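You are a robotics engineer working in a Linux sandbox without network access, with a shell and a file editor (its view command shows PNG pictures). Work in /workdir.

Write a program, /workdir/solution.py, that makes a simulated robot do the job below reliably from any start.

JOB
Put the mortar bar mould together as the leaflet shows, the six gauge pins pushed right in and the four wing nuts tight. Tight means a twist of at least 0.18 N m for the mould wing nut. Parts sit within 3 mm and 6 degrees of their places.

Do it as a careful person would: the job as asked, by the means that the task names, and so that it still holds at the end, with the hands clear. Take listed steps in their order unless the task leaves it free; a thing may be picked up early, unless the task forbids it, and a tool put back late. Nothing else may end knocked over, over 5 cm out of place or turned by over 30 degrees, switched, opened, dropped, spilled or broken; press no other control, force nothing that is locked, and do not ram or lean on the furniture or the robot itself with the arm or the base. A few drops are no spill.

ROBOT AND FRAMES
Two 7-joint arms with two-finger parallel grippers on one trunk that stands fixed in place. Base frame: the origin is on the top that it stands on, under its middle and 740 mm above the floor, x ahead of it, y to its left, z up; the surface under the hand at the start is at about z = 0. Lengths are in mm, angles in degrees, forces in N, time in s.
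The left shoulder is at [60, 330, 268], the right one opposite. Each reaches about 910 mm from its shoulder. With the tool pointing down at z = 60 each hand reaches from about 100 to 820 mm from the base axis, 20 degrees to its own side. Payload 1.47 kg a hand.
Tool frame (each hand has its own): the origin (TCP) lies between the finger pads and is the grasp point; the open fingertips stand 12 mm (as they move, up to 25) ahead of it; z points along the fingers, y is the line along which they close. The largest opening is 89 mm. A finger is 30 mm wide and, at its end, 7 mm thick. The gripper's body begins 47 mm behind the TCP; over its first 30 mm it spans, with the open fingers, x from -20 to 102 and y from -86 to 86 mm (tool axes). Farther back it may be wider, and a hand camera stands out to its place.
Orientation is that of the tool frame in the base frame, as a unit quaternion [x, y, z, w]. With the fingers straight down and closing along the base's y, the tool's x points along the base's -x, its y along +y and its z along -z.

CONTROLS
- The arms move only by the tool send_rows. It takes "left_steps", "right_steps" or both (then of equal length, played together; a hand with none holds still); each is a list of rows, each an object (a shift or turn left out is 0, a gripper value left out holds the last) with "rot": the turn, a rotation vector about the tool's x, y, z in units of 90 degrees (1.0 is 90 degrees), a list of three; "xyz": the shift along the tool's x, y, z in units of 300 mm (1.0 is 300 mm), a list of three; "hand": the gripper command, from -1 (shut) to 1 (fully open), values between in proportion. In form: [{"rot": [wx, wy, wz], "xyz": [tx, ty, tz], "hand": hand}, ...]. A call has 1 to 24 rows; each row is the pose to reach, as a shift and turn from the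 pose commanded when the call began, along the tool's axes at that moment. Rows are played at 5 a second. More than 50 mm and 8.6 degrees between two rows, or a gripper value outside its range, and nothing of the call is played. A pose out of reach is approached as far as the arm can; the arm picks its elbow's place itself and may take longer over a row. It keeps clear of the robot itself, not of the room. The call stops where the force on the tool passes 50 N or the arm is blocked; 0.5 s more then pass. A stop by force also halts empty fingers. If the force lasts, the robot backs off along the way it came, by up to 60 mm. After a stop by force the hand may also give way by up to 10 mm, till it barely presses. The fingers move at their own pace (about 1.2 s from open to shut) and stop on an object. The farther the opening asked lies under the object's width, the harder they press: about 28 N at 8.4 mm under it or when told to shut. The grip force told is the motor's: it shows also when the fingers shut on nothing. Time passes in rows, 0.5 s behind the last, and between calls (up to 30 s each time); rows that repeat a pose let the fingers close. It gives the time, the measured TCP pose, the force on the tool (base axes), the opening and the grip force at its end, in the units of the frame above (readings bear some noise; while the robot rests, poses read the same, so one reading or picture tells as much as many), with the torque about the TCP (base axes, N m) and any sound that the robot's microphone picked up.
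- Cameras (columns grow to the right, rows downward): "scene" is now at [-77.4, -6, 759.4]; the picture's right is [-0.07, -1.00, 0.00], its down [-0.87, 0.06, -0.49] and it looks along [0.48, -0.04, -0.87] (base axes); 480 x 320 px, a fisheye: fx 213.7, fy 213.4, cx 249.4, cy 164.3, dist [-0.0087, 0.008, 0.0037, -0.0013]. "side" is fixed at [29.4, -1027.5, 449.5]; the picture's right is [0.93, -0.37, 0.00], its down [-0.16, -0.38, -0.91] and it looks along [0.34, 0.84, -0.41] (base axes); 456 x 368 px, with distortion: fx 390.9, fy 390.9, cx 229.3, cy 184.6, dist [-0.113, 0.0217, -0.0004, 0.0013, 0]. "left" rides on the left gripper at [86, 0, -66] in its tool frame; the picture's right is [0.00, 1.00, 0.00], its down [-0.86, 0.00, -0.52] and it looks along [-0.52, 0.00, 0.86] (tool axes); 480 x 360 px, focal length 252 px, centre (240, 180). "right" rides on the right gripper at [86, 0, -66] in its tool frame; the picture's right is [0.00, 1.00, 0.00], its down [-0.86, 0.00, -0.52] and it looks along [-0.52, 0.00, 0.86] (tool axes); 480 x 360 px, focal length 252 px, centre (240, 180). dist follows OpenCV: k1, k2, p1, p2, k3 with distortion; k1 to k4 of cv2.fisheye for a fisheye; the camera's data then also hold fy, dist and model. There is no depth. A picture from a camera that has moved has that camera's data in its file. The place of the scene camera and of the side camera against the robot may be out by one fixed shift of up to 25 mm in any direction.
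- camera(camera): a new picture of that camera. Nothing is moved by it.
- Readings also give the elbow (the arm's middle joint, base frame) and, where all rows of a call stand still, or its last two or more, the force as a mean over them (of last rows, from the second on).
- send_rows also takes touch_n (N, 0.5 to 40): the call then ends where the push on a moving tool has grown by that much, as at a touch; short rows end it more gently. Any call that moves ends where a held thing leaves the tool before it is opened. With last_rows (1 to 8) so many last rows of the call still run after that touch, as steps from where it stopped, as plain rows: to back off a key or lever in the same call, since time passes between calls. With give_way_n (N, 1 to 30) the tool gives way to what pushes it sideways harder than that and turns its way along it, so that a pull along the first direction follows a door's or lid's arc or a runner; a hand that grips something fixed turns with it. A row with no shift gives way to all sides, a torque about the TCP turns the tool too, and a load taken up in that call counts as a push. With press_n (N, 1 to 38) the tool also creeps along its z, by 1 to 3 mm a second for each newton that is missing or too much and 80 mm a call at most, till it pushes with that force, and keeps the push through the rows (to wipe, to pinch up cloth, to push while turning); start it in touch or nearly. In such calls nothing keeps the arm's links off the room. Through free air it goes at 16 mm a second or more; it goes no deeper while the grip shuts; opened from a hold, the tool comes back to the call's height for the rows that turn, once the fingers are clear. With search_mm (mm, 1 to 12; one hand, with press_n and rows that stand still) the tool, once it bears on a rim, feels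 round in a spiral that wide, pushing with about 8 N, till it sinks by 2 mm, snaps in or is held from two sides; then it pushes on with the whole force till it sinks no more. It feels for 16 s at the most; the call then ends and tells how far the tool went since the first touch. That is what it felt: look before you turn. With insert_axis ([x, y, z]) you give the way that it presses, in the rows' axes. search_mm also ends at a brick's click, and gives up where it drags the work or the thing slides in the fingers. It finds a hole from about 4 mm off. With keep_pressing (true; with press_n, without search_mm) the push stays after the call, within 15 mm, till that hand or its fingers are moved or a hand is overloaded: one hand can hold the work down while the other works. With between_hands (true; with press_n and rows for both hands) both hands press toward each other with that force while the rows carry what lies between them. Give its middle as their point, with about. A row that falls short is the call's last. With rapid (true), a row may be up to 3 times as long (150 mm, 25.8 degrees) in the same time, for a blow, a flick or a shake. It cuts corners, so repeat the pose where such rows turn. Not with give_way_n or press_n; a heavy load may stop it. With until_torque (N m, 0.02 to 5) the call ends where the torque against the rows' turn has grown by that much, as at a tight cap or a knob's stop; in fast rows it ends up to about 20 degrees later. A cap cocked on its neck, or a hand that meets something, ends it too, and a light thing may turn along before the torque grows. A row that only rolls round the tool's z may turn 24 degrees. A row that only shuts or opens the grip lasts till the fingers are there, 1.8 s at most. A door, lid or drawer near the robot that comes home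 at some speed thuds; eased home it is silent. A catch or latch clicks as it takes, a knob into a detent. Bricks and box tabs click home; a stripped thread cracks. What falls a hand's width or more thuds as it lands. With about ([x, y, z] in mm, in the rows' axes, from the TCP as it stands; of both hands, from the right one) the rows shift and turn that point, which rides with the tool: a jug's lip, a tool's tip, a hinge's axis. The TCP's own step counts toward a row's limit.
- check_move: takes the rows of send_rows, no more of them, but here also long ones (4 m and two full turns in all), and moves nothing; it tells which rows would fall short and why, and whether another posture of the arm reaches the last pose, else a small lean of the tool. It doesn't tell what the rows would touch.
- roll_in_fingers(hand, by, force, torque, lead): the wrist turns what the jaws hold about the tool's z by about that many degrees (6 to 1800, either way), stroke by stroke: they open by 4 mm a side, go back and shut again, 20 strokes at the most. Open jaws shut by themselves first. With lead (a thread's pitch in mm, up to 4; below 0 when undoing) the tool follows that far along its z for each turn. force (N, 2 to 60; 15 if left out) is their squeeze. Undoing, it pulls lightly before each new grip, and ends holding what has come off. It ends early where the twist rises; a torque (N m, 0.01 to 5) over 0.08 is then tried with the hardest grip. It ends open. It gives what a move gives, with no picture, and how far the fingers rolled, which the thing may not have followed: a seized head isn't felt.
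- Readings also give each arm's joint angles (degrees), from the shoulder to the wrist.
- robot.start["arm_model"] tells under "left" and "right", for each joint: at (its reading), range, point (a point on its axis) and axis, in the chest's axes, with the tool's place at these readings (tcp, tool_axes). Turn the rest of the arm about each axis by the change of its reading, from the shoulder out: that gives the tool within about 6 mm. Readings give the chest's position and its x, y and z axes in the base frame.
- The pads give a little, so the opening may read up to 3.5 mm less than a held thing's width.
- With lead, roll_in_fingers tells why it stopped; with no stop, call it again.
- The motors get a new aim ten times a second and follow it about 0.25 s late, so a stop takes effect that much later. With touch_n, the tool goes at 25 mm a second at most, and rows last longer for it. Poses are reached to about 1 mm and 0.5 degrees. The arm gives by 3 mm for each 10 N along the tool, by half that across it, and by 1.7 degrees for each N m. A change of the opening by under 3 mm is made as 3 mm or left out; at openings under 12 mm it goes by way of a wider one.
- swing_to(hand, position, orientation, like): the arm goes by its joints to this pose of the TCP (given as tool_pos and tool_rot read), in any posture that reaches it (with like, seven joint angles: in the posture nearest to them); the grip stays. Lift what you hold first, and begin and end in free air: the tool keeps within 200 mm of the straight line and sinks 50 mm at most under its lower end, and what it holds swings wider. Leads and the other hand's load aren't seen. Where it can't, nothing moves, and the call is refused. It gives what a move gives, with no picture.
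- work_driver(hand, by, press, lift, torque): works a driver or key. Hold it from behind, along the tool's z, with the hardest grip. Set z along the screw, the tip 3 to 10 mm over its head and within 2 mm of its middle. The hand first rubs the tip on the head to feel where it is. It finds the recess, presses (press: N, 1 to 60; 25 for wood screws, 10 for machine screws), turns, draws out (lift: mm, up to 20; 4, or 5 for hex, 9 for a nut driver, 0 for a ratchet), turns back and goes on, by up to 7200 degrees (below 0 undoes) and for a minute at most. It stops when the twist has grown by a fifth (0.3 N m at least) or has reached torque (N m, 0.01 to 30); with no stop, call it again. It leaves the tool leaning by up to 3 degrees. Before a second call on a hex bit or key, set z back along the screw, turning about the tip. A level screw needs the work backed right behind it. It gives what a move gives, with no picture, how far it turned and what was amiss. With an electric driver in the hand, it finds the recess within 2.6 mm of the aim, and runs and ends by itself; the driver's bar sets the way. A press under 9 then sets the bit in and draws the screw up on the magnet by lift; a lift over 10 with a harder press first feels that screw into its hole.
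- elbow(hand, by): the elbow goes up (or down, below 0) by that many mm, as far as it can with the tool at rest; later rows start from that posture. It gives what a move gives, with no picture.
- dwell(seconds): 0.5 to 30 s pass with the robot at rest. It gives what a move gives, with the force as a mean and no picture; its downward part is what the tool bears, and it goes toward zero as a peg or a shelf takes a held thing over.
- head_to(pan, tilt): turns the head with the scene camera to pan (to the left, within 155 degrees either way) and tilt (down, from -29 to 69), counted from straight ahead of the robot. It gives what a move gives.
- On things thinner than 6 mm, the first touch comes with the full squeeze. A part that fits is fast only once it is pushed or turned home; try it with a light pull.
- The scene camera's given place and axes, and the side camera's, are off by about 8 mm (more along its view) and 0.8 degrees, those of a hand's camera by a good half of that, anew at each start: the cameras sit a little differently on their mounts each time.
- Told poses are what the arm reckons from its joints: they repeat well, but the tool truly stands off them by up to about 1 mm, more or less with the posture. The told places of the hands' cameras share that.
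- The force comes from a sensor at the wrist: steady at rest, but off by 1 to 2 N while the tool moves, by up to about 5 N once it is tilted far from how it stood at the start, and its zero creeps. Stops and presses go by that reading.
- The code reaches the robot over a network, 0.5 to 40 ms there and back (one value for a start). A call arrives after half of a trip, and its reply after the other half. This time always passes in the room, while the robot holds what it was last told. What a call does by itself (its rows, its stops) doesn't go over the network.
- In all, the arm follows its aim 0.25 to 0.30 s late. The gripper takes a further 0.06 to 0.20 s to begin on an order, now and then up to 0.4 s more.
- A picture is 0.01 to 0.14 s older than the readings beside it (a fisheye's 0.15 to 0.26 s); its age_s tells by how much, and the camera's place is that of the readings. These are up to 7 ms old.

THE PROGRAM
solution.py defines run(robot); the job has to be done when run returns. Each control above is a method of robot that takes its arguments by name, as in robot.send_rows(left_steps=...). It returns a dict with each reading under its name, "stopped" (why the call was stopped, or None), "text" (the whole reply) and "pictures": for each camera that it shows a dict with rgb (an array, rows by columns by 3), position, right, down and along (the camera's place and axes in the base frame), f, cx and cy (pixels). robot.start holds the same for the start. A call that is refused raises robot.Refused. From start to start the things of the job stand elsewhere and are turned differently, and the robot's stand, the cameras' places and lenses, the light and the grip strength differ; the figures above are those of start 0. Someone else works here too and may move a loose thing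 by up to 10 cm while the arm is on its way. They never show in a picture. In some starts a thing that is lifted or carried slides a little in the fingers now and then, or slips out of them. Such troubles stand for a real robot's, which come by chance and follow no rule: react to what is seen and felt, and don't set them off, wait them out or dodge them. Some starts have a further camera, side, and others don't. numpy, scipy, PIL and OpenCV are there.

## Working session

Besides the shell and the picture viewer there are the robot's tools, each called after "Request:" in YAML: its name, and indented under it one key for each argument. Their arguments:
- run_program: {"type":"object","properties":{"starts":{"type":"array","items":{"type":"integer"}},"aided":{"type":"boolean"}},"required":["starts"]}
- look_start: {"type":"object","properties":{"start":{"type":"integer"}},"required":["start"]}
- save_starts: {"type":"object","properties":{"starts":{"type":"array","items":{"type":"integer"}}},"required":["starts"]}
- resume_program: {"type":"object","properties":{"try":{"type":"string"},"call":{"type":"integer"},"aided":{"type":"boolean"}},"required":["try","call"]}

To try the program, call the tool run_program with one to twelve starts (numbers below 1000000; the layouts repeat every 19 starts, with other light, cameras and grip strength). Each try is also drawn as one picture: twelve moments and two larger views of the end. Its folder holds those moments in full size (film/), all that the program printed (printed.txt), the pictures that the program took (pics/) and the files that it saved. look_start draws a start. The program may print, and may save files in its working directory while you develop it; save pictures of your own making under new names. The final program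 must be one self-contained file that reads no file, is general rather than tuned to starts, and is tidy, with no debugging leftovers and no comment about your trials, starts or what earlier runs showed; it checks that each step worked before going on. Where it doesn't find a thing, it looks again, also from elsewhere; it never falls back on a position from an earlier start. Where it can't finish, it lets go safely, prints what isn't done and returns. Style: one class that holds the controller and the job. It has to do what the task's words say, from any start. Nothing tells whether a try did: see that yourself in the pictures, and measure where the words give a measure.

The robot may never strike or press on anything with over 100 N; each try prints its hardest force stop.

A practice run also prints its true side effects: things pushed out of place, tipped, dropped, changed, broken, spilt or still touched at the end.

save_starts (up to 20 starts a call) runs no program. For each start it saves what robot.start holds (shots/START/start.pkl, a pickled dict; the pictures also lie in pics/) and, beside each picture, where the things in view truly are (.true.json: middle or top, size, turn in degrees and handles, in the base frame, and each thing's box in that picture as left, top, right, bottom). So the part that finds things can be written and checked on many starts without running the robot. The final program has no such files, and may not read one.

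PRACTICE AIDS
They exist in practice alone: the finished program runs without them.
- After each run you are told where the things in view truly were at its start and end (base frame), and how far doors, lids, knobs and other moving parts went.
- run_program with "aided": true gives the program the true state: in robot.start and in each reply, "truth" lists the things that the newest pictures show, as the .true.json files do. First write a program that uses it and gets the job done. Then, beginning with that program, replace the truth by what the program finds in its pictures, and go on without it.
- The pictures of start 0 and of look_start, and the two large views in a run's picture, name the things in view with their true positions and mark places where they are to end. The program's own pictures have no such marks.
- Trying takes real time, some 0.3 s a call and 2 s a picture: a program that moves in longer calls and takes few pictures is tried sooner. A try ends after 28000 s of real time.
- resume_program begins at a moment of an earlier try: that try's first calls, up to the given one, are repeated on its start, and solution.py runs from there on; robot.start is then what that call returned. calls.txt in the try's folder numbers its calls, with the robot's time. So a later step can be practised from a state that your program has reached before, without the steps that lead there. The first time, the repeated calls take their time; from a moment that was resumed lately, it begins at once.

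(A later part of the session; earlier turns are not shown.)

```bash
cd /workdir/dev; ls g_*; cat g_*.py
```

```text
g_holds.py


# ---------------------------------------------------------------- ways to take hold of the parts

def hold(rest, point, yaw, pitch, pad, width, opening, cost, final=True):
    """A grip (the part's frame in the tool's frame) that puts a spot of the pads on a point of the resting part."""
    tool = shift(*point) @ turn(z=yaw) @ DOWN @ turn(y=pitch) @ shift(-pad[0], 0, -pad[1])
    return Bag(grip=inv(tool) @ rest, pad=pad, pitch=pitch, width=width, opening=opening, cost=cost, final=final)


def low_pad(pitch, depth, width):
    """The spot (x, z) well inside a pitched pad that lies depth above the pad's lowest corner."""
    sin, cos = abs(np.sin(np.radians(pitch))), np.cos(np.radians(pitch))
    inward = min(depth / (1.6 * sin + 0.25 * cos), 15.0) if pitch else 15.0
    return np.sign(pitch) * (inward - 15), fingertip(width) - (depth - inward * sin) / cos


def bar_holds(width):
    """Over the middle, where a bar hangs level; with the camera dipped it sees the bar's near end best."""
    ways = [(-12, 0), (0, 0.7), (15, 1.2), (30, 1.4), (45, 2.2)]
    return [hold(np.eye(4), (0, 0, 26), yaw, pitch, (0, 13), width, opening, cost + extra)
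            for yaw in (0, 180) for pitch, cost in ways for opening, extra in ((36, 0), (24, 1))]


def drag_holds(kind):
    """Near either end of a bar: good for sliding it along the bench only."""
    length, half = HALF[kind]
    return [hold(np.eye(4), (share * length, 0, 30), yaw, pitch, (0, 13), 2 * half, 28, abs(pitch) / 30)
            for share in (-0.92, -0.76, -0.6, 0.6, 0.76, 0.92) for yaw in (0, 180) for pitch in (0, 7, -7, 14, -14, 25)]


def pin_holds():
    """By the head; a hold that is to push the pin home leaves the shoulder free."""
    ways = [(-17.5, 180, 0, 0), (-17.5, 0, 0, 0.7), (-14.5, 180, 15, 1.5), (-14.5, 0, -15, 2)]
    holds = [hold(PIN_LYING, (x, 0, 7), yaw, pitch, low_pad(pitch, 5.2, 16), 16, opening, cost + extra)
             for x, yaw, pitch, cost in ways for opening, extra in ((32, 0), (24, 1))]
    return holds + [hold(PIN_LYING, (-8, 0, 7), yaw, pitch, low_pad(pitch, 6, 16), 16, 32, 1 + abs(pitch) / 30, False)
                    for yaw in (0, 180) for pitch in (0, 20, -20, 40)]


def lying_nut_holds():
    """By the wing tips, so that pitching the tool stands the nut up; the others only serve to move it."""
    ways = [(-90, 0, 0), (-90, -12, 0.3), (-90, -24, 1), (-90, -35, 2), (90, 25, 3), (90, 35, 3), (90, 45, 4)]
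    moves = [(90, 0, 1), (90, 12, 1.5), (90, -20, 2), (-90, 12, 1.5), (-90, 25, 2.2), (-90, 40, 3)]
    holds = [hold(NUT_LYING, (0, -4.5, 3), yaw, pitch, low_pad(pitch, 3.3, 36), 36, 50, cost, (yaw, pitch, cost) in ways)
             for yaw, pitch, cost in ways + moves]
    return holds + [hold(NUT_LYING, (0, 0, 3), yaw, pitch, low_pad(pitch, 3.3, 21), 21, 34, 2 + pitch / 10, False)
                    for yaw in (0, 180) for pitch in (0, 8)]


def nut_holds():
    """By the hub, or else by the wing tips."""
    holds = [hold(np.eye(4), (0, 0, 6), yaw, pitch, low_pad(pitch, 4.5 if pitch else 2.8, 12), 12, 30, abs(pitch) / 20)
             for yaw in (0, 180) for pitch in (0, 20, -20, 40)]
    return holds + [hold(np.eye(4), (0, 0, 14.5), yaw, pitch, low_pad(pitch, 10, 36), 36, 50, 1.5 + pitch / 20)
                    for yaw in (90, -90) for pitch in (0, 20)]


def pinches(part, along):
    """Holds from all sides, at steps from a direction, that only serve to get a small part out of a tight spot."""
    holds, points = [], carry(part.pose, SHAPES[part.kind].points)
    for yaw in along + np.arange(0, 360, 15):
        turned = carry(turn(z=-yaw), points)
        low, high = turned.min(axis=0), turned.max(axis=0)
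        point = carry(turn(z=yaw), (*(low + high)[:2] / 2, part.floor + 6))
        opening, askew = 6 * np.ceil((high[1] - low[1] + 9) / 6), abs(wrap(yaw - heading(part.pose), 90))
        for pitch, aside in [(0, x) for x in range(-12, 13, 2)] + [(-20, 0), (20, 0), (40, 0)]:
            pad = np.add(low_pad(pitch, 5, 16), (aside, 0))
            cost = askew / 15 + abs(aside) / 6 + abs(pitch) / 30
            holds.append(hold(part.pose, point, yaw, pitch, pad, None, opening, cost, False))
    return holds


def presses(part, along):
    """Holds that only set the tips of the shut fingers on top of a small part."""
    top = carry(part.pose, CROWNS[stance(part)])
    return [hold(part.pose, top, yaw, 0, (x, fingertip(0)), None, 0, abs(x) / 6, False)
            for yaw in along + np.arange(0, 360, 30) for x in range(-12, 13, 3)]


CROWNS = {'pin': (-8, 0, 7), 'nut': (0, 0, 21), 'lying nut': (0, 6, 6)}
HOLDS = {'plate': bar_holds(12), 'wall': bar_holds(10), 'pin': pin_holds(), 'nut': nut_holds(),
         'lying nut': lying_nut_holds()}
RESTS = {'plate': np.eye(4), 'wall': np.eye(4), 'pin': PIN_LYING, 'nut': np.eye(4), 'lying nut': NUT_LYING}
SPINS = {'plate': (0,), 'wall': (0, 180), 'pin': (0,), 'nut': range(0, 360, 15)}
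HOVER = shift(z=100)
PLAY = {'plate': (2, 0.3, 1, 0.1, 1, 0.2), 'wall': (2, 0.3, 1, 0.1, 1, 0.2),
        'pin': (1.5, 0.2, 0.02, 5, 0.7, 0.7), 'nut': (1.5, 0.2, 0.02, 0.7, 1.5, 2)}
THREAD_START = 6.0
PIN_OUT = shift(x=-27)
NUT_CLEAR = 48.0
TIGHT = 0.33
TURNING = shift(z=5.5 + fingertip(12)) @ DOWN
PULLING = shift(z=3.5 + fingertip(6)) @ DOWN


def trailing(stud, way, drag_radius=110.0):
    """How the base slides and turns when it is pulled by a stud, all in its own frame."""
    lever = np.array([-stud[1], stud[0]]) / drag_radius
    slide = np.linalg.solve(np.eye(2) + np.outer(lever, lever), way)
    return flat(*slide, np.degrees(lever @ slide / drag_radius))


def stance(part):
    return 'lying nut' if is_lying(part.kind, part.pose) else part.kind


def approach(kind, seat, grip):
    """The tool's poses on the way that brings a held part from above to its seat."""
    if kind == 'pin':
        return [seat @ step @ inv(grip) for step in (shift(20, 0, 72), shift(z=32) @ PIN_OUT, PIN_OUT, np.eye(4))]
    if kind == 'nut':
        return descent(shift(z=THREAD_START) @ seat @ inv(grip))
    # From a little aside and toward the camera, the bar doesn't hide what it has to go onto.
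    aside = shift(30 * np.sign(grip[0, 0]), 24, 76)
    return [seat @ step @ inv(grip) for step in (aside, shift(z=60), np.eye(4))]


def descent(tool):
    return [HOVER @ tool, shift(z=45) @ tool, tool]
```

```bash
cd /workdir/dev; cat h_main.py
```

```text
# ---------------------------------------------------------------- the controller and the job

HANDS = ('left', 'right')
WIDE = 88.0
TRAVEL_FLOOR = 72.0
REST = np.array([90.0, 2, -84, 37, 0, 132, 0])


class Mishap(Exception):
    """A step went wrong; the job looks again and tries once more."""


class Assembler:
    def __init__(self, robot):
        self.robot, self.now, self.hand = robot, robot.start, HANDS[0]
        chest = frame(self.now['chest position'], np.array(self.now['chest axes']).T)
        self.arms = {hand: arm_from(robot.start['arm_model'][hand], chest) for hand in HANDS}
        self.offsets = {hand: np.eye(4) for hand in HANDS}
        self.skew = dict(self.offsets)
        self.aims = {hand: self.tool(hand) for hand in HANDS}
        self.mounts = {hand: np.eye(4) for hand in HANDS}
        self.loads = {hand: None for hand in HANDS}
        self.tints = {hand: (0.3, 5.0) for hand in HANDS}
        self.failed = {hand: [] for hand in HANDS}
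        self.base = self.home = self.leaflet = None
        self.base_lost, self.roomy, self.pulls, self.margin = False, set(), 0, 0.0
        self.loose, self.leads = [], []
        self.fitted = {kind: set() for kind in COUNT}
        self.plates, self.tight, self.inspected = list(PLACES['plate']), set(), set()
        self.dice = np.random.default_rng(0)

    # ------------------------------------------------------------ readings and plain moves

    @property
    def aim(self):
        """The pose that the working hand was last told to take."""
        return self.aims[self.hand]

    @property
    def load(self):
        return self.loads[self.hand]

    def reading(self, name, hand=None):
        return np.array(self.now[f'{hand or self.hand}_{name}'], float)

    def tool(self, hand=None):
        """The measured pose, in the frame in which that hand's camera last told its place."""
        axes = Rotation.from_quat(self.reading('tool_rot', hand)).as_matrix()
        return self.skew[hand or self.hand] @ frame(self.reading('tool_pos', hand), axes)

    def play(self, poses, width=None, **options):
        """Send rows to the working hand; tells why they were stopped, if they were."""
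        steps = [inv(self.aim) @ pose for pose in poses]
        rows = [{'xyz': (step[:3, 3] / 300).tolist(), 'rot': (rotvec(step) / 90).tolist()} for step in steps]
        if width is not None:
            rows[0]['hand'] = float(np.clip(width / 44.5 - 1, -1, 1))
        self.now = self.robot.send_rows(**{f'{self.hand}_steps': rows}, **options)
        stopped = self.now['stopped'] or ('out of reach' if 'out of reach' in self.now['text'] else None)
        self.aims[self.hand] = self.tool() if stopped else poses[-1]
        if stopped == 'out of reach':
            self.failed[self.hand].append(self.reading('joint angles'))
        self.check_load()
        return stopped

    def check_load(self):
        if self.load and (self.reading('width') < 2 or 'left the tool' in (self.now['stopped'] or '')):
            kind, self.loads[self.hand] = self.load.kind, None
            self.leads.append(self.tool()[:3, 3] * (1, 1, 0))
            raise Mishap(f'the {kind} slipped out of the fingers')

    def glide(self, goal, step=35.0, rest=0, **options):
        """Move in a straight line, by step mm a row, and stand for rest rows."""
        count = int(max(gap(self.aim, goal) / step, swing_angle(self.aim, goal) / 8)) + 1
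        poses = [blend(self.aim, goal, (i + 1) / count) for i in range(count)] + [goal] * rest
        for i in range(0, len(poses), 24):
            stopped = self.play(poses[i:i + 24], **options)
            if stopped:
                return stopped
        return None

    def jaws(self, width):
        if width == 0 or abs(width - self.reading('width')) > 3:
            self.play([self.aim], width)
        return float(self.reading('width'))

    # ------------------------------------------------------------ obstacles

    def room(self):
        solids = grown(POLE, 4)
        if self.leaflet is not None:
            leaflet = prism_solid(LEAFLET_SIDE, -214, 214, turn(x=90))
            solids += [planes @ inv(self.leaflet) for planes in grown([leaflet], 4) + WALLS]
        return grown(solids + PEDESTALS, self.margin)

    def mould(self, without=None):
        """Solids for the base and what is on it, but for one (kind, place)."""
        solids = [box_solid((-102, 102, -108, 108, 0, BASE_TOP), self.base)]
        for i, (x, y) in enumerate(STUDS):
            reach, top = (18, 74 if i in self.tight else 80) if i in self.fitted['nut'] else (3, STUD_TOP)
            if without != ('nut', i) and (without is None or without[0] != 'plate'):
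                solids.append(box_solid((x - reach, x + reach, y - reach, y + reach, MOULD_TOP * (reach > 3), top), self.base))
        for kind in ('plate', 'wall', 'pin'):
            solids += [box_solid(BOXES[kind], self.base @ PLACES[kind][i])
                       for i in self.fitted[kind] if without != (kind, i)]
        return solids

    def clutter(self, without=None):
        return [box_solid(BOXES[part.kind], part.pose) for part in self.loose if part is not without]

    @staticmethod
    def bulk(width, load=None):
        spheres = hand_spheres(width)
        return spheres if load is None else np.vstack([spheres, load_spheres(load.kind, load.grip)])

    def arm_spheres(self, hand, joints=None):
        """The whole arm with its load, as it stands or at other joint angles."""
        arm, spheres = self.arms[hand], self.bulk(self.reading('width', hand), self.loads[hand])
        joints = (self.reading('joint angles', hand) if joints is None else joints)[None]
        middles = np.vstack([link_spheres(arm, joints)[0], carry(tool_frames(arm, joints)[0], spheres[:, :3])])
        return np.column_stack([middles, np.concatenate([arm.radii, spheres[:, 3]])])

    def arm_room(self, hand, joints, spheres, solids, other):
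        """How far the arm's links keep from the solids, and all of it from itself and from the other arm."""
        arm = self.arms[hand]
        links, tool = link_spheres(arm, joints), carry_all(tool_frames(arm, joints), spheres[:, :3])
        upper, stout = arm.link <= 2, spheres[:, 3] >= 5
        everything = np.concatenate([links, tool[:, stout]], axis=1)
        radii = np.concatenate([arm.radii, spheres[stout, 3]])
        return np.min([clearance(links[:, 2:], arm.radii[2:], solids + [BENCH_TOP]) - 8,
                       sphere_gap(tool, spheres[:, 3], links[:, upper], arm.radii[upper]) - 12,
                       sphere_gap(everything, radii, other[:, :3], other[:, 3]) - 38], axis=0)

    def setbacks(self, hand, joints):
        """How often a move to about these postures has failed."""
        return sum((np.abs(joints - failed)[:, :6].max(axis=1) < 12 for failed in self.failed[hand]), np.zeros(len(joints)))

    # ------------------------------------------------------------ planning

    def stations(self, hand, chains, spheres, solids):
        """For chains of tool poses, each passed in straight lines: a cost, and the joints at its first pose."""
        chains = np.asarray(chains)
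        if len(chains) > 200:
            parts = [self.stations(hand, chains[i:i + 200], spheres, solids) for i in range(0, len(chains), 200)]
            return tuple(np.concatenate(results) for results in zip(*parts))
        costs, starts = np.full(len(chains), np.inf), np.zeros((len(chains), 7))
        arm, room = self.arms[hand], self.room()
        other = self.arm_spheres(HANDS[hand == 'left'], REST)
        middles = carry_all(chains, spheres[:, :3])
        space = clearance(middles, spheres[:, 3], solids + room).min(axis=1)
        good = (space > 0.5) & ((middles[..., 2] - spheres[:, 3]).min(axis=(1, 2)) > -1)
        good &= clearance(middles[:, 0], spheres[:, 3], room) > 5
        good &= np.linalg.norm(carry_all(chains[:, -1], [(0, 0, -247)])[:, 0] - arm.points[0], axis=1) < 730
        good = np.flatnonzero(good)
        if len(good) == 0:
            return costs, starts
        joints, real = postures(arm, chains[good, -1])
        owner, joints = np.repeat(good, real.shape[1])[real.ravel()], joints[real]
        cost = np.maximum(10 - space[owner], 0) / 8
        for i in reversed(range(chains.shape[1])):
            joints, real = solve(arm, chains[owner, i], joints, 1 if i == chains.shape[1] - 1 else 5)
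            cost = cost + np.where(real, strain(arm, joints), np.inf) / chains.shape[1]
            owner, joints, cost = (a[np.isfinite(cost)] for a in (owner, joints, cost))
            if len(owner) == 0:
                return costs, starts
            left = self.arm_room(hand, joints, spheres, solids + room, other)
            cost = cost + np.where(left > 5, np.maximum(45 - left, 0) / 30, np.inf) / chains.shape[1]
            cost = cost + 3 * self.setbacks(hand, joints)
        for k in np.argsort(-cost):
            costs[owner[k]], starts[owner[k]] = cost[k], joints[k]
        return costs, starts

    def route(self, goal):
        """Postures from here to the goal, such that the joints can go evenly from each to the next."""
        arm, start = self.arms[self.hand], self.reading('joint angles')
        spheres = self.bulk(self.reading('width'), self.load)
        solids = self.room() + grown([BENCH_TOP], TRAVEL_FLOOR)
        other = self.arm_spheres(HANDS[self.hand == 'left'])

        def space(joints):
            tool = clearance(carry_all(tool_frames(arm, joints), spheres[:, :3]), spheres[:, 3], solids)
            return np.minimum(tool, self.arm_room(self.hand, joints, spheres, solids, other))

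        def clear(a, b):
            shares = np.linspace(0, 1, int(np.abs((b - a) * (1, 1, 1, 1, 0.6, 0.6, 0.3)).max() / 2.5) + 3)
            joints = a + np.outer(shares, b - a)
            left = space(joints)
            away = np.abs(joints[:, None, :6] - (start[:6], goal[:6])).max(axis=2)
            shunned = self.setbacks(self.hand, joints[away.min(axis=1) > 25]).any()
            return not shunned and bool(np.all(left > np.minimum((ends - 3 + away).min(axis=1), 20)))

        ends = space(np.array([start, goal]))
        if clear(start, goal):
            return [goal]
        trees = [[[start]], [[goal]]]
        for attempt in range(8):
            vias = start + self.dice.uniform(-0.1, 1.1, (400, 7)) * (goal - start)
            vias[::4], vias[1::4] = start, goal
            vias[:, :6] += self.dice.normal(size=(400, 6)) * self.dice.uniform(3, 30 + 5 * attempt, (400, 1))
            vias = vias[np.isfinite(strain(arm, vias))]
            vias = sorted(vias[space(vias) > 25], key=lambda v: np.linalg.norm(v - start) + np.linalg.norm(v - goal))
            for via in vias[::1 + attempt % 3][:60]:
                ways = []
                for tree in trees:
                    near = sorted(tree[1:], key=lambda way: np.linalg.norm(way[-1] - via))
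                    ways.append(next((way for way in tree[:1] + near[:2] if clear(way[-1], via)), None))
                    if ways[-1] is not None:
                        tree.append(ways[-1] + [via])
                if ways[0] is not None and ways[1] is not None:
                    return ways[0][1:] + [via] + ways[1][::-1]
        raise Mishap('no free way for the arm')

    def travel(self, joints, pose=None):
        """Swing the working arm to a posture, in stretches over which the tool keeps near a straight line."""
        arm = self.arms[self.hand]
        pending = self.route(joints)
        while pending:
            start, goal = self.reading('joint angles'), pending[0]
            path = tool_frames(arm, start + np.outer(np.linspace(0, 1, 15), goal - start))[:, :3, 3]
            bow = np.linalg.norm(path - np.linspace(path[0], path[-1], 15), axis=1).max()
            if bow > 110 or path[:, 2].min() < min(path[0, 2], path[-1, 2]) - 30:
                pending.insert(0, (start + goal) / 2)
                continue
            target = tool_frames(arm, goal[None])[0] if pose is None or len(pending) > 1 else pose
            told = inv(self.offsets[self.hand]) @ target
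            try:
                self.now = self.robot.swing_to(hand=self.hand, position=told[:3, 3].tolist(), like=goal.tolist(),
                                               orientation=Rotation.from_matrix(told[:3, :3]).as_quat().tolist())
            except self.robot.Refused as refusal:
                if np.abs(goal - start).max() > 20:
                    pending.insert(0, (start + goal) / 2)
                    continue
                self.failed[self.hand] += [goal, joints]
                raise Mishap(f'swing refused: {refusal}') from None
            self.skew[self.hand] = self.offsets[self.hand]
            self.aims[self.hand] = self.tool() if self.now['stopped'] else target
            self.check_load()
            if self.now['stopped']:
                self.failed[self.hand] += [self.reading('joint angles'), joints]
                raise Mishap(f'swing {self.now["stopped"]}')
            pending.pop(0)

    def park(self):
        joints = self.reading('joint angles')
        if np.abs(joints - REST)[:6].max() > 12:
            self.travel(np.append(REST[:6], np.clip(joints[6], -90, 90)))

    def use(self, hand):
        if hand != self.hand:
            self.park()
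            self.hand = hand

    def effort(self, hand, joints):
        """A cost for getting that hand to these postures."""
        return np.abs(joints - self.reading('joint angles', hand)).max(axis=-1) / 300 + 0.5 * (hand != self.hand)

    # ------------------------------------------------------------ looking

    def look(self):
        """A picture from the working hand, with the robot masked out."""
        picture = self.robot.camera(camera=self.hand)['pictures'][self.hand]
        view = make_view(picture, self.mounts[self.hand], self.offsets[self.hand])
        view.width = float(self.reading('width'))
        drift = view.tool @ inv(self.tool())
        self.skew[self.hand], self.aims[self.hand] = drift @ self.skew[self.hand], view.tool
        self.mask(view)
        return view

    def mask(self, view):
        view.free[:] = 1
        for box in finger_boxes(view.width):
            cover(view, carry(view.tool, box_corners(np.add(box, (-1, 1) * 3))))
        cover_spheres(view, self.arm_spheres(HANDS[self.hand == 'left']) + (0, 0, 0, 10))
        cover_spheres(view, self.arm_spheres(self.hand)[:6] + (0, 0, 0, 10))
        for corners in STAND:
            cover(view, corners)
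        if self.load:
            cover(view, carry(view.tool @ self.load.grip, box_corners(np.add(BOXES[self.load.kind], (-0.8, 0.8) * 3))))

    def mask_bench(self, view):
        """Mark where the picture shows the bench or the base (floor) and the bench alone (open); take its colour."""
        view.floor = np.zeros_like(view.free)
        cover(view, np.vstack([lift(BENCH, z, self.leaflet) for z in (0, 30)]), view.floor, 1.0)
        cover(view, np.vstack([lift(LEAFLET_SIDE, z, self.leaflet @ turn(x=90)) for z in (-216, 216)]), view.floor)
        for kind, places in self.fitted.items():
            for i in places:
                box = (-21, 21, -21, 21, 0, 30) if kind == 'nut' else np.add(BOXES[kind], (-2, 2) * 3)
                cover(view, carry(self.base @ PLACES[kind][i], box_corners(box)), view.floor)
        view.floor *= view.free
        view.open = view.floor.copy()
        cover(view, carry(self.base, box_corners((-103, 103, -109, 109, 0, BASE_TOP))), view.open)
        if view.open.sum() > 2000:
            self.tints[self.hand] = [float(np.median(channel[view.open > 0.5])) for channel in (view.warm, view.light)]
        view.bench_warm, view.bench_light = self.tints[self.hand]

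    def viewpoints(self, hand, targets, distances, pitches, yaws=range(0, 360, 30)):
        """Tool poses that have a target in the upper middle of the picture, with their costs and joints."""
        poses = np.array([shift(*target) @ turn(z=yaw) @ DOWN @ turn(y=pitch - 22) @ shift(z=-distance)
                          @ turn(y=22) @ shift(*-CAMERA_MOUNT[:3, 3]) for target, distance, pitch, yaw
                          in itertools.product(targets, distances, pitches, yaws)])
        spheres = self.bulk(WIDE, self.loads[hand])
        costs, joints = self.stations(hand, poses[:, None], spheres, grown([BENCH_TOP], TRAVEL_FLOOR + 15))
        return poses, costs, joints

    def look_at(self, target, distances, pitches, liking=lambda pose: 0.0, hands=HANDS, width=WIDE):
        options = []
        for hand in [self.hand] if self.load else hands:
            poses, costs, joints = self.viewpoints(hand, [target], distances, pitches)
            costs = costs + 2 * self.effort(hand, joints) + [liking(pose) for pose in poses]
            k = costs.argmin()
            options.append(Bag(hand=hand, pose=poses[k], joints=joints[k], cost=costs[k]))
        best = min(options, key=lambda option: option.cost)
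        if not np.isfinite(best.cost):
            raise Mishap('no place to look from')
        self.use(best.hand)
        if self.load is None:
            self.jaws(width)
        self.travel(best.joints, best.pose)
        self.play([self.aim])
        return self.look()

    def head_view(self, pan, tilt):
        self.now = self.robot.head_to(pan=float(pan), tilt=float(tilt))
        self.now = self.robot.dwell(seconds=0.5)
        view = make_view(self.robot.camera(camera='scene')['pictures']['scene'])
        for hand in HANDS:
            cover_spheres(view, self.arm_spheres(hand) + (0, 0, 0, 10))
        return view

    def get_bearings(self):
        """With both arms raised, find the base and the leaflet with the head camera."""
        for hand in HANDS:
            self.hand = hand
            self.travel(np.where((1, 0, 1, 0, 0, 0, 1), self.reading('joint angles'), REST))
            self.park()
        for pan in (0, 45, -45, 90, -90):
            first = self.head_view(pan, 60)
            base = spot_base(first)
            if base is None:
                continue
            second = self.head_view(np.degrees(np.arctan2(base[1, 3], base[0, 3] + 77)), 52)
            leaflet = spot_leaflet([first, second], base)
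            if leaflet.match > 0.35:
                self.base, self.leaflet = base, leaflet.pose
                return
        raise Mishap('the base and the leaflet are not to be seen')

    def calibrate(self):
        """From the fingers and three views of the bare base: how the camera sits, and how high the arm truly is."""
        views = []
        for width in (WIDE, 50, 16):
            turns = [heading(view.tool) for view in views]
            views.append(self.look_at(self.base[:3, 3], (290, 340), (12, 28), lambda pose: sum(
                4 * max(0.0, 1 - abs(wrap(heading(pose) - other)) / 110) for other in turns), [self.hand], width))
        rough = guess_camera(views)
        fingers = [finger_shape(view.width) for view in views]

        def own(mount):
            return [(view, body, inv(CAMERA_MOUNT @ mount), [], True) for view, body in zip(views, fingers)]

        rough = rough @ nudge(fit(lambda x: own(rough @ nudge(x)), (3, 3, 3, 0.5, 0.5, 0.5), (4, 3, 2, 1.5)).x)
        for view in views:
            view.camera = view.told @ rough
            self.mask(view)
        fits = [found for found in map(self.find_base, views) if found]
        if not fits:
            raise Mishap('the hand camera does not find the base')
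        base = max(fits, key=lambda found: found.evidence).pose

        def layout(x):
            mount = rough @ nudge(x[:6])
            return own(mount) + [(view, SHAPES['base'], inv(view.told @ mount) @ base @ flat(*x[6:]), [], False)
                                 for view in views]

        result = fit(layout, (2, 2, 2, 0.6, 0.6, 0.6, 4, 4, 2, 2), (7, 5, 3, 2, 1.5, 1.5))
        if result.score < 0.55:
            raise Mishap('the hand camera could not be calibrated')
        base = base @ flat(*result.x[6:])
        self.mounts[self.hand], self.offsets[self.hand] = rough @ nudge(result.x[:6]), shift(z=-base[2, 3])
        self.base = self.home = self.offsets[self.hand] @ base

    def find_base(self, view):
        """Find the bare base anywhere in a picture that shows most of it."""
        rough = spot_base(view, self.base[:3, 3])
        if rough is None:
            return None
        fits = []
        for quarter in range(4):
            pose = rough @ turn(z=90 * quarter)
            if abs(wrap(heading(pose) - heading(self.base))) <= 90:
                fits.append(fit_level(view, SHAPES['base'], pose, pose[:3, 3], [], (10, 10, 5, 0.5), (9, 6, 4, 3, 2, 1.5)))
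        best = max(fits, key=lambda found: found.score)
        return best if best.score > 0.5 else None

    def read_leaflet(self):
        """Pin the leaflet down with the hand camera: parts may lie close to its foot."""
        ahead = self.leaflet[:3, 0]
        view = self.look_at(carry(self.leaflet, (30, 0, 50)), (340, 400), (30, 45),
                            lambda pose: 3 * (1 - unit(pose[:2, 0]) @ ahead[:2]))
        rough = settle_leaflet([view], self.leaflet)
        sheet = fit_level(view, LEAFLET_SHEET, rough.pose, rough.pose[:3, 3], [], (8, 8, 3, 0.5), (8, 5, 3, 2))
        if rough.match > 0.3:
            self.leaflet = sheet.pose if sheet.score > 0.4 else rough.pose
        return rough, sheet

    def take_stock(self, view, around=None):
        """Bring the list of loose parts up to date with a picture."""
        self.mask_bench(view)
        blockers = self.mould()
        bars = find_bars(view, blockers, around)
        blockers = blockers + [box_solid(BOXES[bar.kind], bar.pose) for bar in bars]
        found = [part for part in bars + find_brass(view, self.base, blockers, around) if self.on_bench(part)]
        for part in found:
            part.spot, part.misses = middle(part.kind, part.pose), 0
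            part.trust = part.merit * part.whole * min(1.0, 300 / np.linalg.norm(part.spot - view.camera[:3, 3])) ** 0.5
            rivals = [old for old in self.loose if overlap(old, part)]
            if all(part.trust > 0.9 * old.trust for old in rivals) and part.trust > 0.35:
                self.loose = [old for old in self.loose if all(old is not rival for rival in rivals)] + [part]

    def look_down(self, spot):
        """Take stock from right above a spot, from where the floors between the walls can be seen."""
        view = self.look_at(spot, (230, 270), (16, 22, 28))
        self.sight_mould(view, needed=False)
        self.take_stock(view, spot)

    def on_bench(self, part, margin=0.0):
        spot = carry(inv(self.leaflet), middle(part.kind, part.pose))[:2]
        return bool(np.all((spot > BENCH[0] + margin) & (spot < BENCH[2] - margin)))

    def missing(self, kind):
        """How many parts of a kind are unaccounted for."""
        return COUNT[kind] - len(self.fitted[kind]) - sum(part.kind == kind for part in self.loose)

    def search(self, enough, limit=14):
        """Look over the bench, each time where the least has been seen, till enough() parts are known."""
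        cells = carry(self.leaflet, plane_grid((-590, 190), (-620, 630), 20.0).reshape(-1, 3))
        under = np.all(np.abs(carry(inv(self.base), cells)[:, :2]) < 110, axis=1)
        behind = np.all(np.abs(carry(inv(self.leaflet), cells)[:, :2] - (100, 0)) < (100, 210), axis=1)
        interest = sum(np.exp(-0.5 * (np.linalg.norm((cells - spot)[:, :2], axis=1) / reach) ** 2) / reach ** 2
                       for spot, reach in [(self.base[:3, 3], 330)] + [(lead, 90) for lead in self.leads])
        interest *= ~under * ~behind
        if self.leads and self.fitted['wall'] and not enough():
            self.look_down(self.base[:3, 3] + (*self.dice.normal(0, 15, 2), BASE_TOP))
        self.leads = []
        targets = carry(self.leaflet, plane_grid((-520, 100), (-525, 530), 150.0).reshape(-1, 3))
        options = []
        for hand in HANDS:
            poses, costs, joints = self.viewpoints(hand, targets, (340,), (18, 36), range(0, 360, 60))
            for i in np.flatnonzero(costs < 3):
                options.append(Bag(hand=hand, pose=poses[i], cost=costs[i], joints=joints[i],
                                   sight=self.sight(poses[i] @ CAMERA_MOUNT, cells)))
        for _ in range(limit):
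            if enough() or not options:
                return
            best = max(options, key=lambda o: interest @ o.sight / (4 + o.cost + 2 * self.effort(o.hand, o.joints)))
            options = [option for option in options if option is not best]
            try:
                self.use(best.hand)
                self.jaws(WIDE)
                self.travel(best.joints, best.pose)
            except Mishap:
                continue
            view = self.look()
            self.take_stock(view)
            interest = interest * np.where(best.sight & (read(view, view.open, cells)[0] > 0.5), 0.2, 1.0)

    def sight(self, camera, points):
        """Which points a hand camera would show well."""
        x, y, z = carry(inv(camera), points).T
        good = (np.abs(x) < 0.8 * z) & (y > -0.55 * z) & (y < 0.25 * z)
        good &= np.linalg.norm(points[:, :2] - camera[:2, 3], axis=1) < 0.9 * camera[2, 3]
        good[good] = ~hidden(points[good], camera[:3, 3], self.room() + self.mould()[:1], margin=10)
        return good
```

```bash
cd /workdir/dev; cat i_plan.py i_see.py
```

```text
    # ------------------------------------------------------------ choosing what to take, and how

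    def seat(self, kind, i):
        """Where a part belongs, going by the base and the end plates as they were last seen."""
        if kind == 'wall':
            return self.base @ wall_place(self.plates, i)
        if kind == 'pin':
            return self.base @ self.plates[i // 3] @ inv(PLACES['plate'][i // 3]) @ PLACES[kind][i]
        return self.base @ PLACES[kind][i]

    def rate_holds(self, hand, holds, chains, solids):
        """stations() for a list of chains for each hold; both results are indexed by hold and chain."""
        chains = np.array(chains)
        costs, joints = np.zeros(chains.shape[:2]), np.zeros(chains.shape[:2] + (7,))
        for opening in {option.opening for option in holds}:
            same = np.array([option.opening == opening for option in holds])
            cost, start = self.stations(hand, np.concatenate(chains[same]), hand_spheres(opening), solids)
            costs[same], joints[same] = cost.reshape(same.sum(), -1), start.reshape(same.sum(), -1, 7)
        return costs, joints

    def takes(self, hand, holds, poses, solids):
        """What it costs to pick up or set down a part at these poses."""
        chains = [[descent(pose @ inv(option.grip)) for pose in poses] for option in holds]
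        return self.rate_holds(hand, holds, chains, solids)

    def vacant(self, kind):
        return sorted(set(range(COUNT[kind])) - self.fitted[kind])

    def puts(self, hand, kind, holds, places=None):
        """The free seats as (place, spin), and what it costs to bring a part to them."""
        seats, costs, joints = [], [], []
        for i in places or self.vacant(kind):
            chains = [[approach(kind, self.seat(kind, i) @ turn(z=spin), option.grip) for spin in SPINS[kind]]
                      for option in holds]
            cost, start = self.rate_holds(hand, holds, chains, self.mould((kind, i)) + self.clutter())
            seats += [(i, spin) for spin in SPINS[kind]]
            costs.append(np.where([[option.final] for option in holds], cost, np.inf))
            joints.append(start)
        return seats, np.hstack(costs), np.hstack(joints)

    def plan(self, kind):
        """The cheapest pick of a loose part; one that can go straight to a seat comes before any other."""
        picks, onward = [], {}
        for hand, part in itertools.product(HANDS, [part for part in self.loose if part.kind == kind]):
            if part.floor or part.misses > 3 and kind not in HALF:
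                continue
            holds = HOLDS[stance(part)]
            costs, joints = self.takes(hand, holds, [part.pose], self.mould() + self.clutter(part))
            if np.isfinite(costs).any() and (hand, stance(part)) not in onward:
                onward[hand, stance(part)] = self.puts(hand, kind, holds)[1].min(axis=1)
            for k in np.flatnonzero(np.isfinite(costs[:, 0])):
                cost = costs[k, 0] + holds[k].cost + self.effort(hand, joints[k, 0]) + 2 * (1 - part.trust)
                cost += min(onward[hand, stance(part)][k], 20) + 3 * part.misses + self.dice.uniform(0, part.misses)
                picks.append(Bag(hand=hand, part=part, hold=holds[k], joints=joints[k, 0], cost=cost, slide=None))
        if not picks and kind in HALF:
            picks = [drag for drag in (self.plan_drag(part) for part in self.loose if part.kind == kind) if drag]
        return min(picks, key=lambda pick: pick.cost, default=None)

    def free_spots(self, radius):
        """Spots on the bench with that much room round them, the handiest first."""
        spots = plane_grid((120, 560), (-480, 481), 40.0).reshape(-1, 3)
        inside = carry(inv(self.leaflet), spots)[:, :2]
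        spots = spots[np.all((inside > BENCH[0] + radius + 40) & (inside < BENCH[2] - radius - 40), axis=1)]
        solids = self.room() + self.mould() + self.clutter()
        space = clearance(spots[:, None] + 8 * UP, np.zeros(1), solids) - radius
        spots, space = spots[space > 5], space[space > 5]
        return spots[np.argsort(np.linalg.norm(spots - (300, 0, 0), axis=1) - 3 * np.minimum(space, 50))]

    def plan_relay(self):
        """A free spot to set the load down, from where one of the hands can take it to a seat."""
        load, solids = self.load, self.mould() + self.clutter()
        holds = HOLDS[load.stance]
        onward = {hand: self.puts(hand, load.kind, holds)[1].min(axis=1) + [option.cost for option in holds]
                  for hand in HANDS}
        leads = []
        for spot in self.free_spots(45)[:40]:
            poses = [flat(spot[0], spot[1], yaw) @ RESTS[load.stance] for yaw in range(0, 360, 20)]
            costs, joints = (a[0] for a in self.takes(self.hand, [load], poses, solids))
            body = load_spheres(load.kind, np.eye(4))
            costs[clearance(carry_all(np.array(poses), body[:, :3]), body[:, 3], solids + self.room()) < 20] = np.inf
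            if np.isfinite(costs).any():
                costs += np.min([(self.takes(hand, holds, poses, solids)[0] + onward[hand][:, None]).min(axis=0)
                                 for hand in HANDS], axis=0).clip(max=20)
                best = costs.argmin()
                leads.append(Bag(pose=poses[best], joints=joints[best], cost=costs[best]))
            if sum(lead.cost < 20 for lead in leads) >= 4:
                break
        if not leads:
            raise Mishap(f'no free spot for the {load.kind}')
        return min(leads, key=lambda lead: lead.cost)

    def plan_drag(self, part):
        """A way to slide a bar from a spot where its middle can't be reached to one where it can."""
        solids, body = self.mould() + self.clutter(part), load_spheres(part.kind, np.eye(4))
        holds = drag_holds(part.kind)
        grabs = [Bag(hand=hand, hold=option, cost=cost + option.cost) for hand in HANDS for option, cost
                 in zip(holds, self.takes(hand, holds, [part.pose], solids)[0][:, 0]) if np.isfinite(cost)]
        ends = []
        for x, y, yaw in self.dice.normal(size=(900 * bool(grabs), 3)) * (50, 50, 20):
            end = part.pose @ flat(x, y, yaw)
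            swept = np.array([blend(part.pose, end, share) for share in np.linspace(0.1, 1, 10)])
            space = clearance(carry_all(swept, body[:, :3]), body[:, 3], solids + self.room())
            if space.min() > 4 and space[-1] > 12 and self.on_bench(Bag(kind=part.kind, pose=end), 110):
                ends.append(end)
            if len(ends) == 80:
                break
        if not ends:
            return None
        onward = np.min([self.takes(hand, HOLDS[part.kind], ends, solids)[0].min(axis=0) for hand in HANDS], axis=0)
        onward += [gap(end, part.pose) / 60 + swing_angle(end, part.pose) / 30 for end in ends]
        drags = []
        for grab in sorted(grabs, key=lambda grab: grab.cost)[:8]:
            tool = inv(grab.hold.grip)
            chains = [descent(part.pose @ tool) + [blend(part.pose, end, 0.5) @ tool] + descent(end @ tool)[::-1]
                      for end in ends]
            costs, joints = self.stations(grab.hand, chains, hand_spheres(grab.hold.opening), solids)
            n = (costs + onward).argmin()
            drags.append(Bag(hand=grab.hand, part=part, hold=grab.hold, joints=joints[n], slide=inv(part.pose) @ ends[n],
                             cost=costs[n] + onward[n] + grab.hold.cost))
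        return min((drag for drag in drags if np.isfinite(drag.cost)), key=lambda drag: drag.cost, default=None)

    def plan_pinch(self, part, pose):
        """The best way to pinch a small part if it lay at a pose, if there is any."""
        holds = pinches(Bag(kind=part.kind, pose=pose, floor=part.floor), heading(self.base))
        picks = []
        for hand in HANDS:
            costs, joints = (a[:, 0] for a in self.takes(hand, holds, [pose], self.mould() + self.clutter(part)))
            costs += self.effort(hand, joints) + [option.cost for option in holds]
            k = costs.argmin()
            picks.append(Bag(hand=hand, hold=holds[k], joints=joints[k], cost=costs[k], way=None))
        return min((pick for pick in picks if np.isfinite(pick.cost)), key=lambda pick: pick.cost, default=None)

    def plan_rake(self, part):
        """A way to draw a small part under the fingertips from a corner to where it can be pinched."""
        solids, holds = self.mould() + self.clutter(part), presses(part, heading(self.base))
        for way in np.vstack([ngon(30, 8), ngon(55, 8)]) @ self.base[:3, :2].T:
            space = clearance(part.spot + np.linspace(0, 1, 12)[:, None, None] * way, np.zeros(1), solids[1:] + POLE)
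            if space.min() < min(space[0], 16) - 1 or not self.plan_pinch(part, shift(*way) @ part.pose):
                continue
            tools = [part.pose @ inv(option.grip) for option in holds]
            chains = [descent(tool) + [shift(*way / 2) @ tool] + descent(shift(*way) @ tool)[::-1] for tool in tools]
            for hand in (self.hand, HANDS[self.hand == 'left']):
                costs, joints = self.stations(hand, chains, hand_spheres(0), solids)
                k = (costs + [option.cost for option in holds]).argmin()
                if np.isfinite(costs[k]):
                    return Bag(hand=hand, hold=holds[k], joints=joints[k], way=way)
        raise Mishap(f'the {part.kind} cannot be got at')

    def plan_turning(self, i):
        """The hand, and the stretch of its wrist's turn over a stud, that are the least awkward."""
        plans, solids = [], self.mould(('nut', i)) + self.clutter()
        tools = [self.seat('nut', i) @ turn(z=yaw) @ TURNING for yaw in range(0, 360, 15)]
        chains = [[HOVER @ tool] + [tool @ turn(z=roll) for roll in np.linspace(-20, 205, 10)] for tool in tools]
        for hand in HANDS:
            costs, joints = self.stations(hand, chains, hand_spheres(NUT_CLEAR), solids)
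            costs += self.effort(hand, joints)
            k = costs.argmin()
            plans.append(Bag(hand=hand, yaw=15 * k, joints=joints[k], cost=costs[k]))
        return min(plans, key=lambda plan: plan.cost)

    def foresee(self, base, chore, i):
        """What it will cost to fill a seat, or to turn the nut there, with the base at a pose; 20 if it is cramped."""
        later, kinds = copy.copy(self), list(COUNT)
        later.base, later.loose, later.margin = base, [], 6.0
        ready = kinds if chore == 'turn' else kinds[:kinds.index(chore) + 1]
        later.fitted = {kind: set(range(COUNT[kind] * (kind in ready))) for kind in kinds}
        if chore == 'turn':
            return min(later.plan_turning(i).cost, 20)
        holds = [option for option in HOLDS['lying nut' if chore == 'nut' else chore] if option.final]
        return min([later.puts(hand, chore, holds, [i])[1].min() for hand in HANDS] + [20])

    def free_pulls(self):
        """Pulls on a stud that leave the base close to where it stood at first, and that push nothing."""
        rim = np.vstack([np.linspace(a, b, 20) for a, b in loop(lift(rect(-104, 104, -108, 108), 8))])
        pulls = []
        for i, way in itertools.product(self.vacant('nut'), np.vstack([ngon(20, 6), ngon(39, 12), ngon(58, 12, 15)])):
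            end = self.base @ trailing(STUDS[i], way)
            swept = carry_all(np.array([blend(self.base, end, share) for share in np.linspace(0, 1, 6)]), rim)
            spaces = (clearance(swept, np.zeros(len(rim)), [solid]) for solid in self.room() + self.clutter())
            if gap(end, self.home) < 40 and swing_angle(end, self.home) < 20 and \
                    all(space.min() > min(space[0], 6) - 0.5 for space in spaces):
                pulls.append(Bag(stud=i, way=self.base[:3, :2] @ way, end=end))
        return pulls

    def plan_pull(self):
        """A pull that gets the base away from what would keep the hands from one of its seats, if one is needed."""
        chores = [(kind, i) for kind in COUNT for i in self.vacant(kind)] + [('turn', i) for i in range(len(STUDS))]
        cramped = [chore for chore in chores if self.foresee(self.base, *chore) == 20]

        def best(pulls, among):
            for pull in pulls:
                costs = np.array([self.foresee(pull.end, *chore) for chore in among])
                pull.cramped, pull.cost = np.sum(costs == 20), costs.sum() + gap(self.base, pull.end) / 40
            return sorted((pull for pull in pulls if pull.cramped < len(cramped)), key=lambda pull: pull.cost)

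        for pull in best(best(self.free_pulls(), cramped)[:8], chores) if cramped else []:
            tools = [PLACES['nut'][pull.stud] @ turn(z=yaw) @ PULLING for yaw in range(0, 360, 30)]
            chains = [descent(self.base @ tool) + descent(shift(*pull.way) @ self.base @ tool)[::-1] for tool in tools]
            for pull.hand in (self.hand, HANDS[self.hand == 'left']):
                solids = self.mould(('nut', pull.stud)) + self.clutter()
                costs, joints = self.stations(pull.hand, chains, hand_spheres(30), solids)
                if costs.min() < 3:
                    pull.tool, pull.joints = tools[costs.argmin()], joints[costs.argmin()]
                    return pull
        return None

    # ------------------------------------------------------------ seeing the mould and the load

    def fit_mould(self, view, pose, reaches=(6, 4, 3, 2, 1.5)):
        """Fit the base near a pose, with its walls, and its end plates with their play on the studs."""
        level = shift(z=-pose[2, 3]) @ pose
        start = inv(view.camera) @ level
        others = [planes for part in self.loose for planes in placed_solids(SHAPES[part.kind], inv(view.camera) @ part.pose)]
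        others += [planes for i in self.fitted['pin'] for planes in placed_solids(SHAPES['pin'], start @ PLACES['pin'][i])]
        others += [prism_solid(ngon(19, 8), 0, 28, start @ PLACES['nut'][i]) for i in self.fitted['nut']]

        def plates(x):
            return [place @ flat(*x[4 + 3 * i:7 + 3 * i]) for i, place in enumerate(PLACES['plate'])]

        def layout(x):
            base = start @ flat(*x[:4])
            bodies = [(SHAPES['base'], base)] + [(SHAPES['plate'], base @ plates(x)[i]) for i in self.fitted['plate']]
            bodies += [(WALL_TOP, base @ wall_place(plates(x), i)) for i in self.fitted['wall']]
            solids = [placed_solids(*body) for body in bodies]
            return [(view, *body, others + sum(solids[1:k] + solids[k + 1:], []), False) for k, body in enumerate(bodies)]

        result = fit(layout, (4, 4, 2, 0.4) + (0.3, 0.3, 0.15) * 2, reaches)
        result.base, result.plates = level @ flat(*result.x[:4]), plates(result.x)
        return result

    def sight_mould(self, view, needed=True):
        """Bring the mould's place up to date; the job goes back to planning if it has been moved."""
        result = self.fit_mould(view, self.base)
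        if result.score > 0.56:
            self.base, self.plates = result.base, result.plates
        elif needed:
            self.base_lost = True
            raise Mishap('the base is not where it was')

    def guess_mould(self, view):
        """The likeliest places of the mould within a hand's width or so of where it was."""
        bodies = [(SHAPES['base'], np.eye(4))] + [(SHAPES['plate'], PLACES['plate'][i]) for i in self.fitted['plate']]
        body = joined(bodies + [(WALL_TOP, PLACES['wall'][i]) for i in self.fitted['wall']])
        slides, leads = plane_grid((-120, 121), (-120, 121), 5.0).reshape(-1, 3), []
        for yaw in range(-30, 31, 3):
            pose = self.base @ turn(z=yaw)
            edges = seen_edges(view, body, inv(view.camera) @ pose, own=True)
            poses = np.repeat(pose[None], len(slides), axis=0)
            poses[:, :3, 3] += slides
            merit = edge_scores(view, edges.points[::3], edges.tangents[::3], inv(view.camera) @ poses, 2.5)[0].mean(1)
            leads.append((merit.max(), poses[merit.argmax()]))
        return [pose for _, pose in sorted(leads, key=lambda lead: -lead[0])[:4]]

    def find_mould(self):
        """Look for the base all round the place where it was."""
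        view = self.look_at(self.base[:3, 3], (340, 400), (12, 28), lambda pose: self.dice.uniform(0, 2))
        found = max((self.fit_mould(view, pose) for pose in [self.base] + self.guess_mould(view)),
                    key=lambda result: result.evidence)
        # An edge is easily taken for the next one beside it.
        slips = [(0, 0), (12, 0), (-12, 0), (0, 10), (0, -10), (0, 50), (0, -50)]
        found = max((self.fit_mould(view, found.base @ shift(*slip)) for slip in slips), key=lambda result: result.evidence)
        if found.score < 0.6:
            raise Mishap('the base is not to be seen')
        self.base, self.plates, self.base_lost = found.base, found.plates, False
        self.take_stock(view)

    def sight_nut(self, view, i):
        """How the nut on a stud is turned and how high it stands; it is struck off if it isn't there."""
        fits = [fit_flat(view, 'nut', self.seat('nut', i) @ flat(0, 0, yaw, height), (), (0.6, 0.6, 8, 2), (3, 2, 1.5))
                for yaw in range(0, 180, 15) for height in (0.5, THREAD_START - 0.5)]
        best = max(fits, key=lambda found: found.score)
        if best.score < 0.45 or not shows_brass(view, 'nut', best.pose):
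            self.strike_off('nut', i)
        return best.pose

    def sight_pin(self, view, i):
        """How far a pin stands out from its seat; it is struck off if it isn't there."""
        seat, plate = self.seat('pin', i), self.base @ self.plates[i // 3]
        blockers = placed_solids(SHAPES['plate'], inv(view.camera) @ plate)
        fits = []
        for out, roll in itertools.product((0, 4, 8, 12), (0, 30)):
            pose = seat @ shift(x=-out) @ turn(x=roll)
            found = fit(lambda x: [(view, SHAPES['pin'], inv(view.camera) @ pose @ nudge(x), blockers, False)],
                        (3, 0.5, 0.3, 10, 2, 2), (3, 2, 1.5))
            fits.append(Bag(score=found.score - 0.004 * out, out=out - found.x[0], pose=pose @ nudge(found.x)))
        best = max(fits, key=lambda found: found.score)
        if best.score < 0.4 or not shows_brass(view, 'pin', best.pose):
            self.strike_off('pin', i)
        return best.out

    def strike_off(self, kind, i):
        self.fitted[kind].discard(i)
        if kind == 'nut':
            self.tight.discard(i)
        self.leads.append(self.seat(kind, i)[:3, 3])
        raise Mishap(f'a {kind} is missing from the mould')

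    def screens(self, view):
        """What may hide parts of the load from the camera: the fingers and the end plates."""
        solids = [box_solid(box, view.tool) for box in finger_boxes(view.width)]
        solids += [box_solid((-100, 100, -6, 2, 0, 38), self.base @ self.plates[i]) for i in self.fitted['plate']]
        return [planes @ view.camera for planes in solids]

    def fit_load(self, view, grip, spread, roll=0.0):
        """Fit the load between the fingers; it can slide on the pads and swivel about them."""
        mount, body = inv(view.camera) @ view.tool, CLOSE_SHAPES[self.load.kind]
        screens, pivot = self.screens(view), shift(self.load.pad[0], 0, self.load.pad[1])

        def moved(x):
            return pivot @ nudge(x[:6]) @ inv(pivot) @ grip

        result = fit(lambda x: [(view, body, mount @ moved(x) @ turn(z=roll + sum(x[6:])), screens, True)],
                     spread, (7, 5, 3, 2, 1.5))
        result.grip = moved(result.x)
        return result

    def guess_load(self, view):
        """The likeliest grips among many that have slid and swivelled."""
        load, mount = self.load, inv(view.camera) @ view.tool
        body, pivot = CLOSE_SHAPES[load.kind], shift(load.pad[0], 0, load.pad[1])
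        screens = self.screens(view)
        slides = plane_grid((-14, 14.1), (-10, 14.1), 1.0).reshape(-1, 3)[:, [0, 2, 1]]
        leads = []
        for pitch in np.arange(-15, 15.1, 1.0):
            grip = pivot @ turn(y=pitch) @ inv(pivot) @ load.grip
            edges = seen_edges(view, body, mount @ grip, screens, True)
            grips = np.repeat(grip[None], len(slides), axis=0)
            grips[:, :3, 3] += slides
            evidence, _ = edge_scores(view, edges.points[::2], edges.tangents[::2], mount @ grips, 1.5)
            merit = evidence.sum(axis=1) / np.sqrt(evidence.shape[1] + 10)
            leads.append((merit.max(), grips[merit.argmax()]))
        return [grip for _, grip in sorted(leads, key=lambda lead: -lead[0])[:5]]

    def sight_load(self, view, fresh=False):
        """Find how the load sits between the fingers, and note if it had better be taken anew."""
        load, play = self.load, np.array(PLAY[self.load.kind])
        rolls, spread = (NUT_ROLLS, np.append(play, 3)) if load.stance == 'lying nut' else ((0,), play)
        seen = max((self.fit_load(view, load.grip, spread, roll) for roll in rolls), key=lambda result: result.score)
        if load.kind not in HALF:
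            # One camera can't tell which way a small part has slid, only that it has.
            load.astray |= bool(seen.score < 0.45 or abs(seen.x[0]) > 1.3 or abs(seen.x[4]) > 4)
            load.grip = load.grip if load.astray else seen.grip
            return seen
        kept = self.fit_load(view, load.grip, play * ((1, 1, 1, 1, 0.2, 1) if fresh else (0.02, 1, 0.02, 1, 0.02, 1)))
        if max(kept.score, seen.score) < 0.7:
            others = [self.fit_load(view, grip, play) for grip in self.guess_load(view)]
            seen = max(others + [seen], key=lambda result: result.evidence)
        best = seen if seen.evidence > kept.evidence + 0.06 * kept.count else kept
        if best.score > 0.45 and (fresh or best is seen):
            load.grip = best.grip
        load.astray |= bool(best.score < 0.45 or swing_angle(load.grip, load.taken) > 9)
        return best
```

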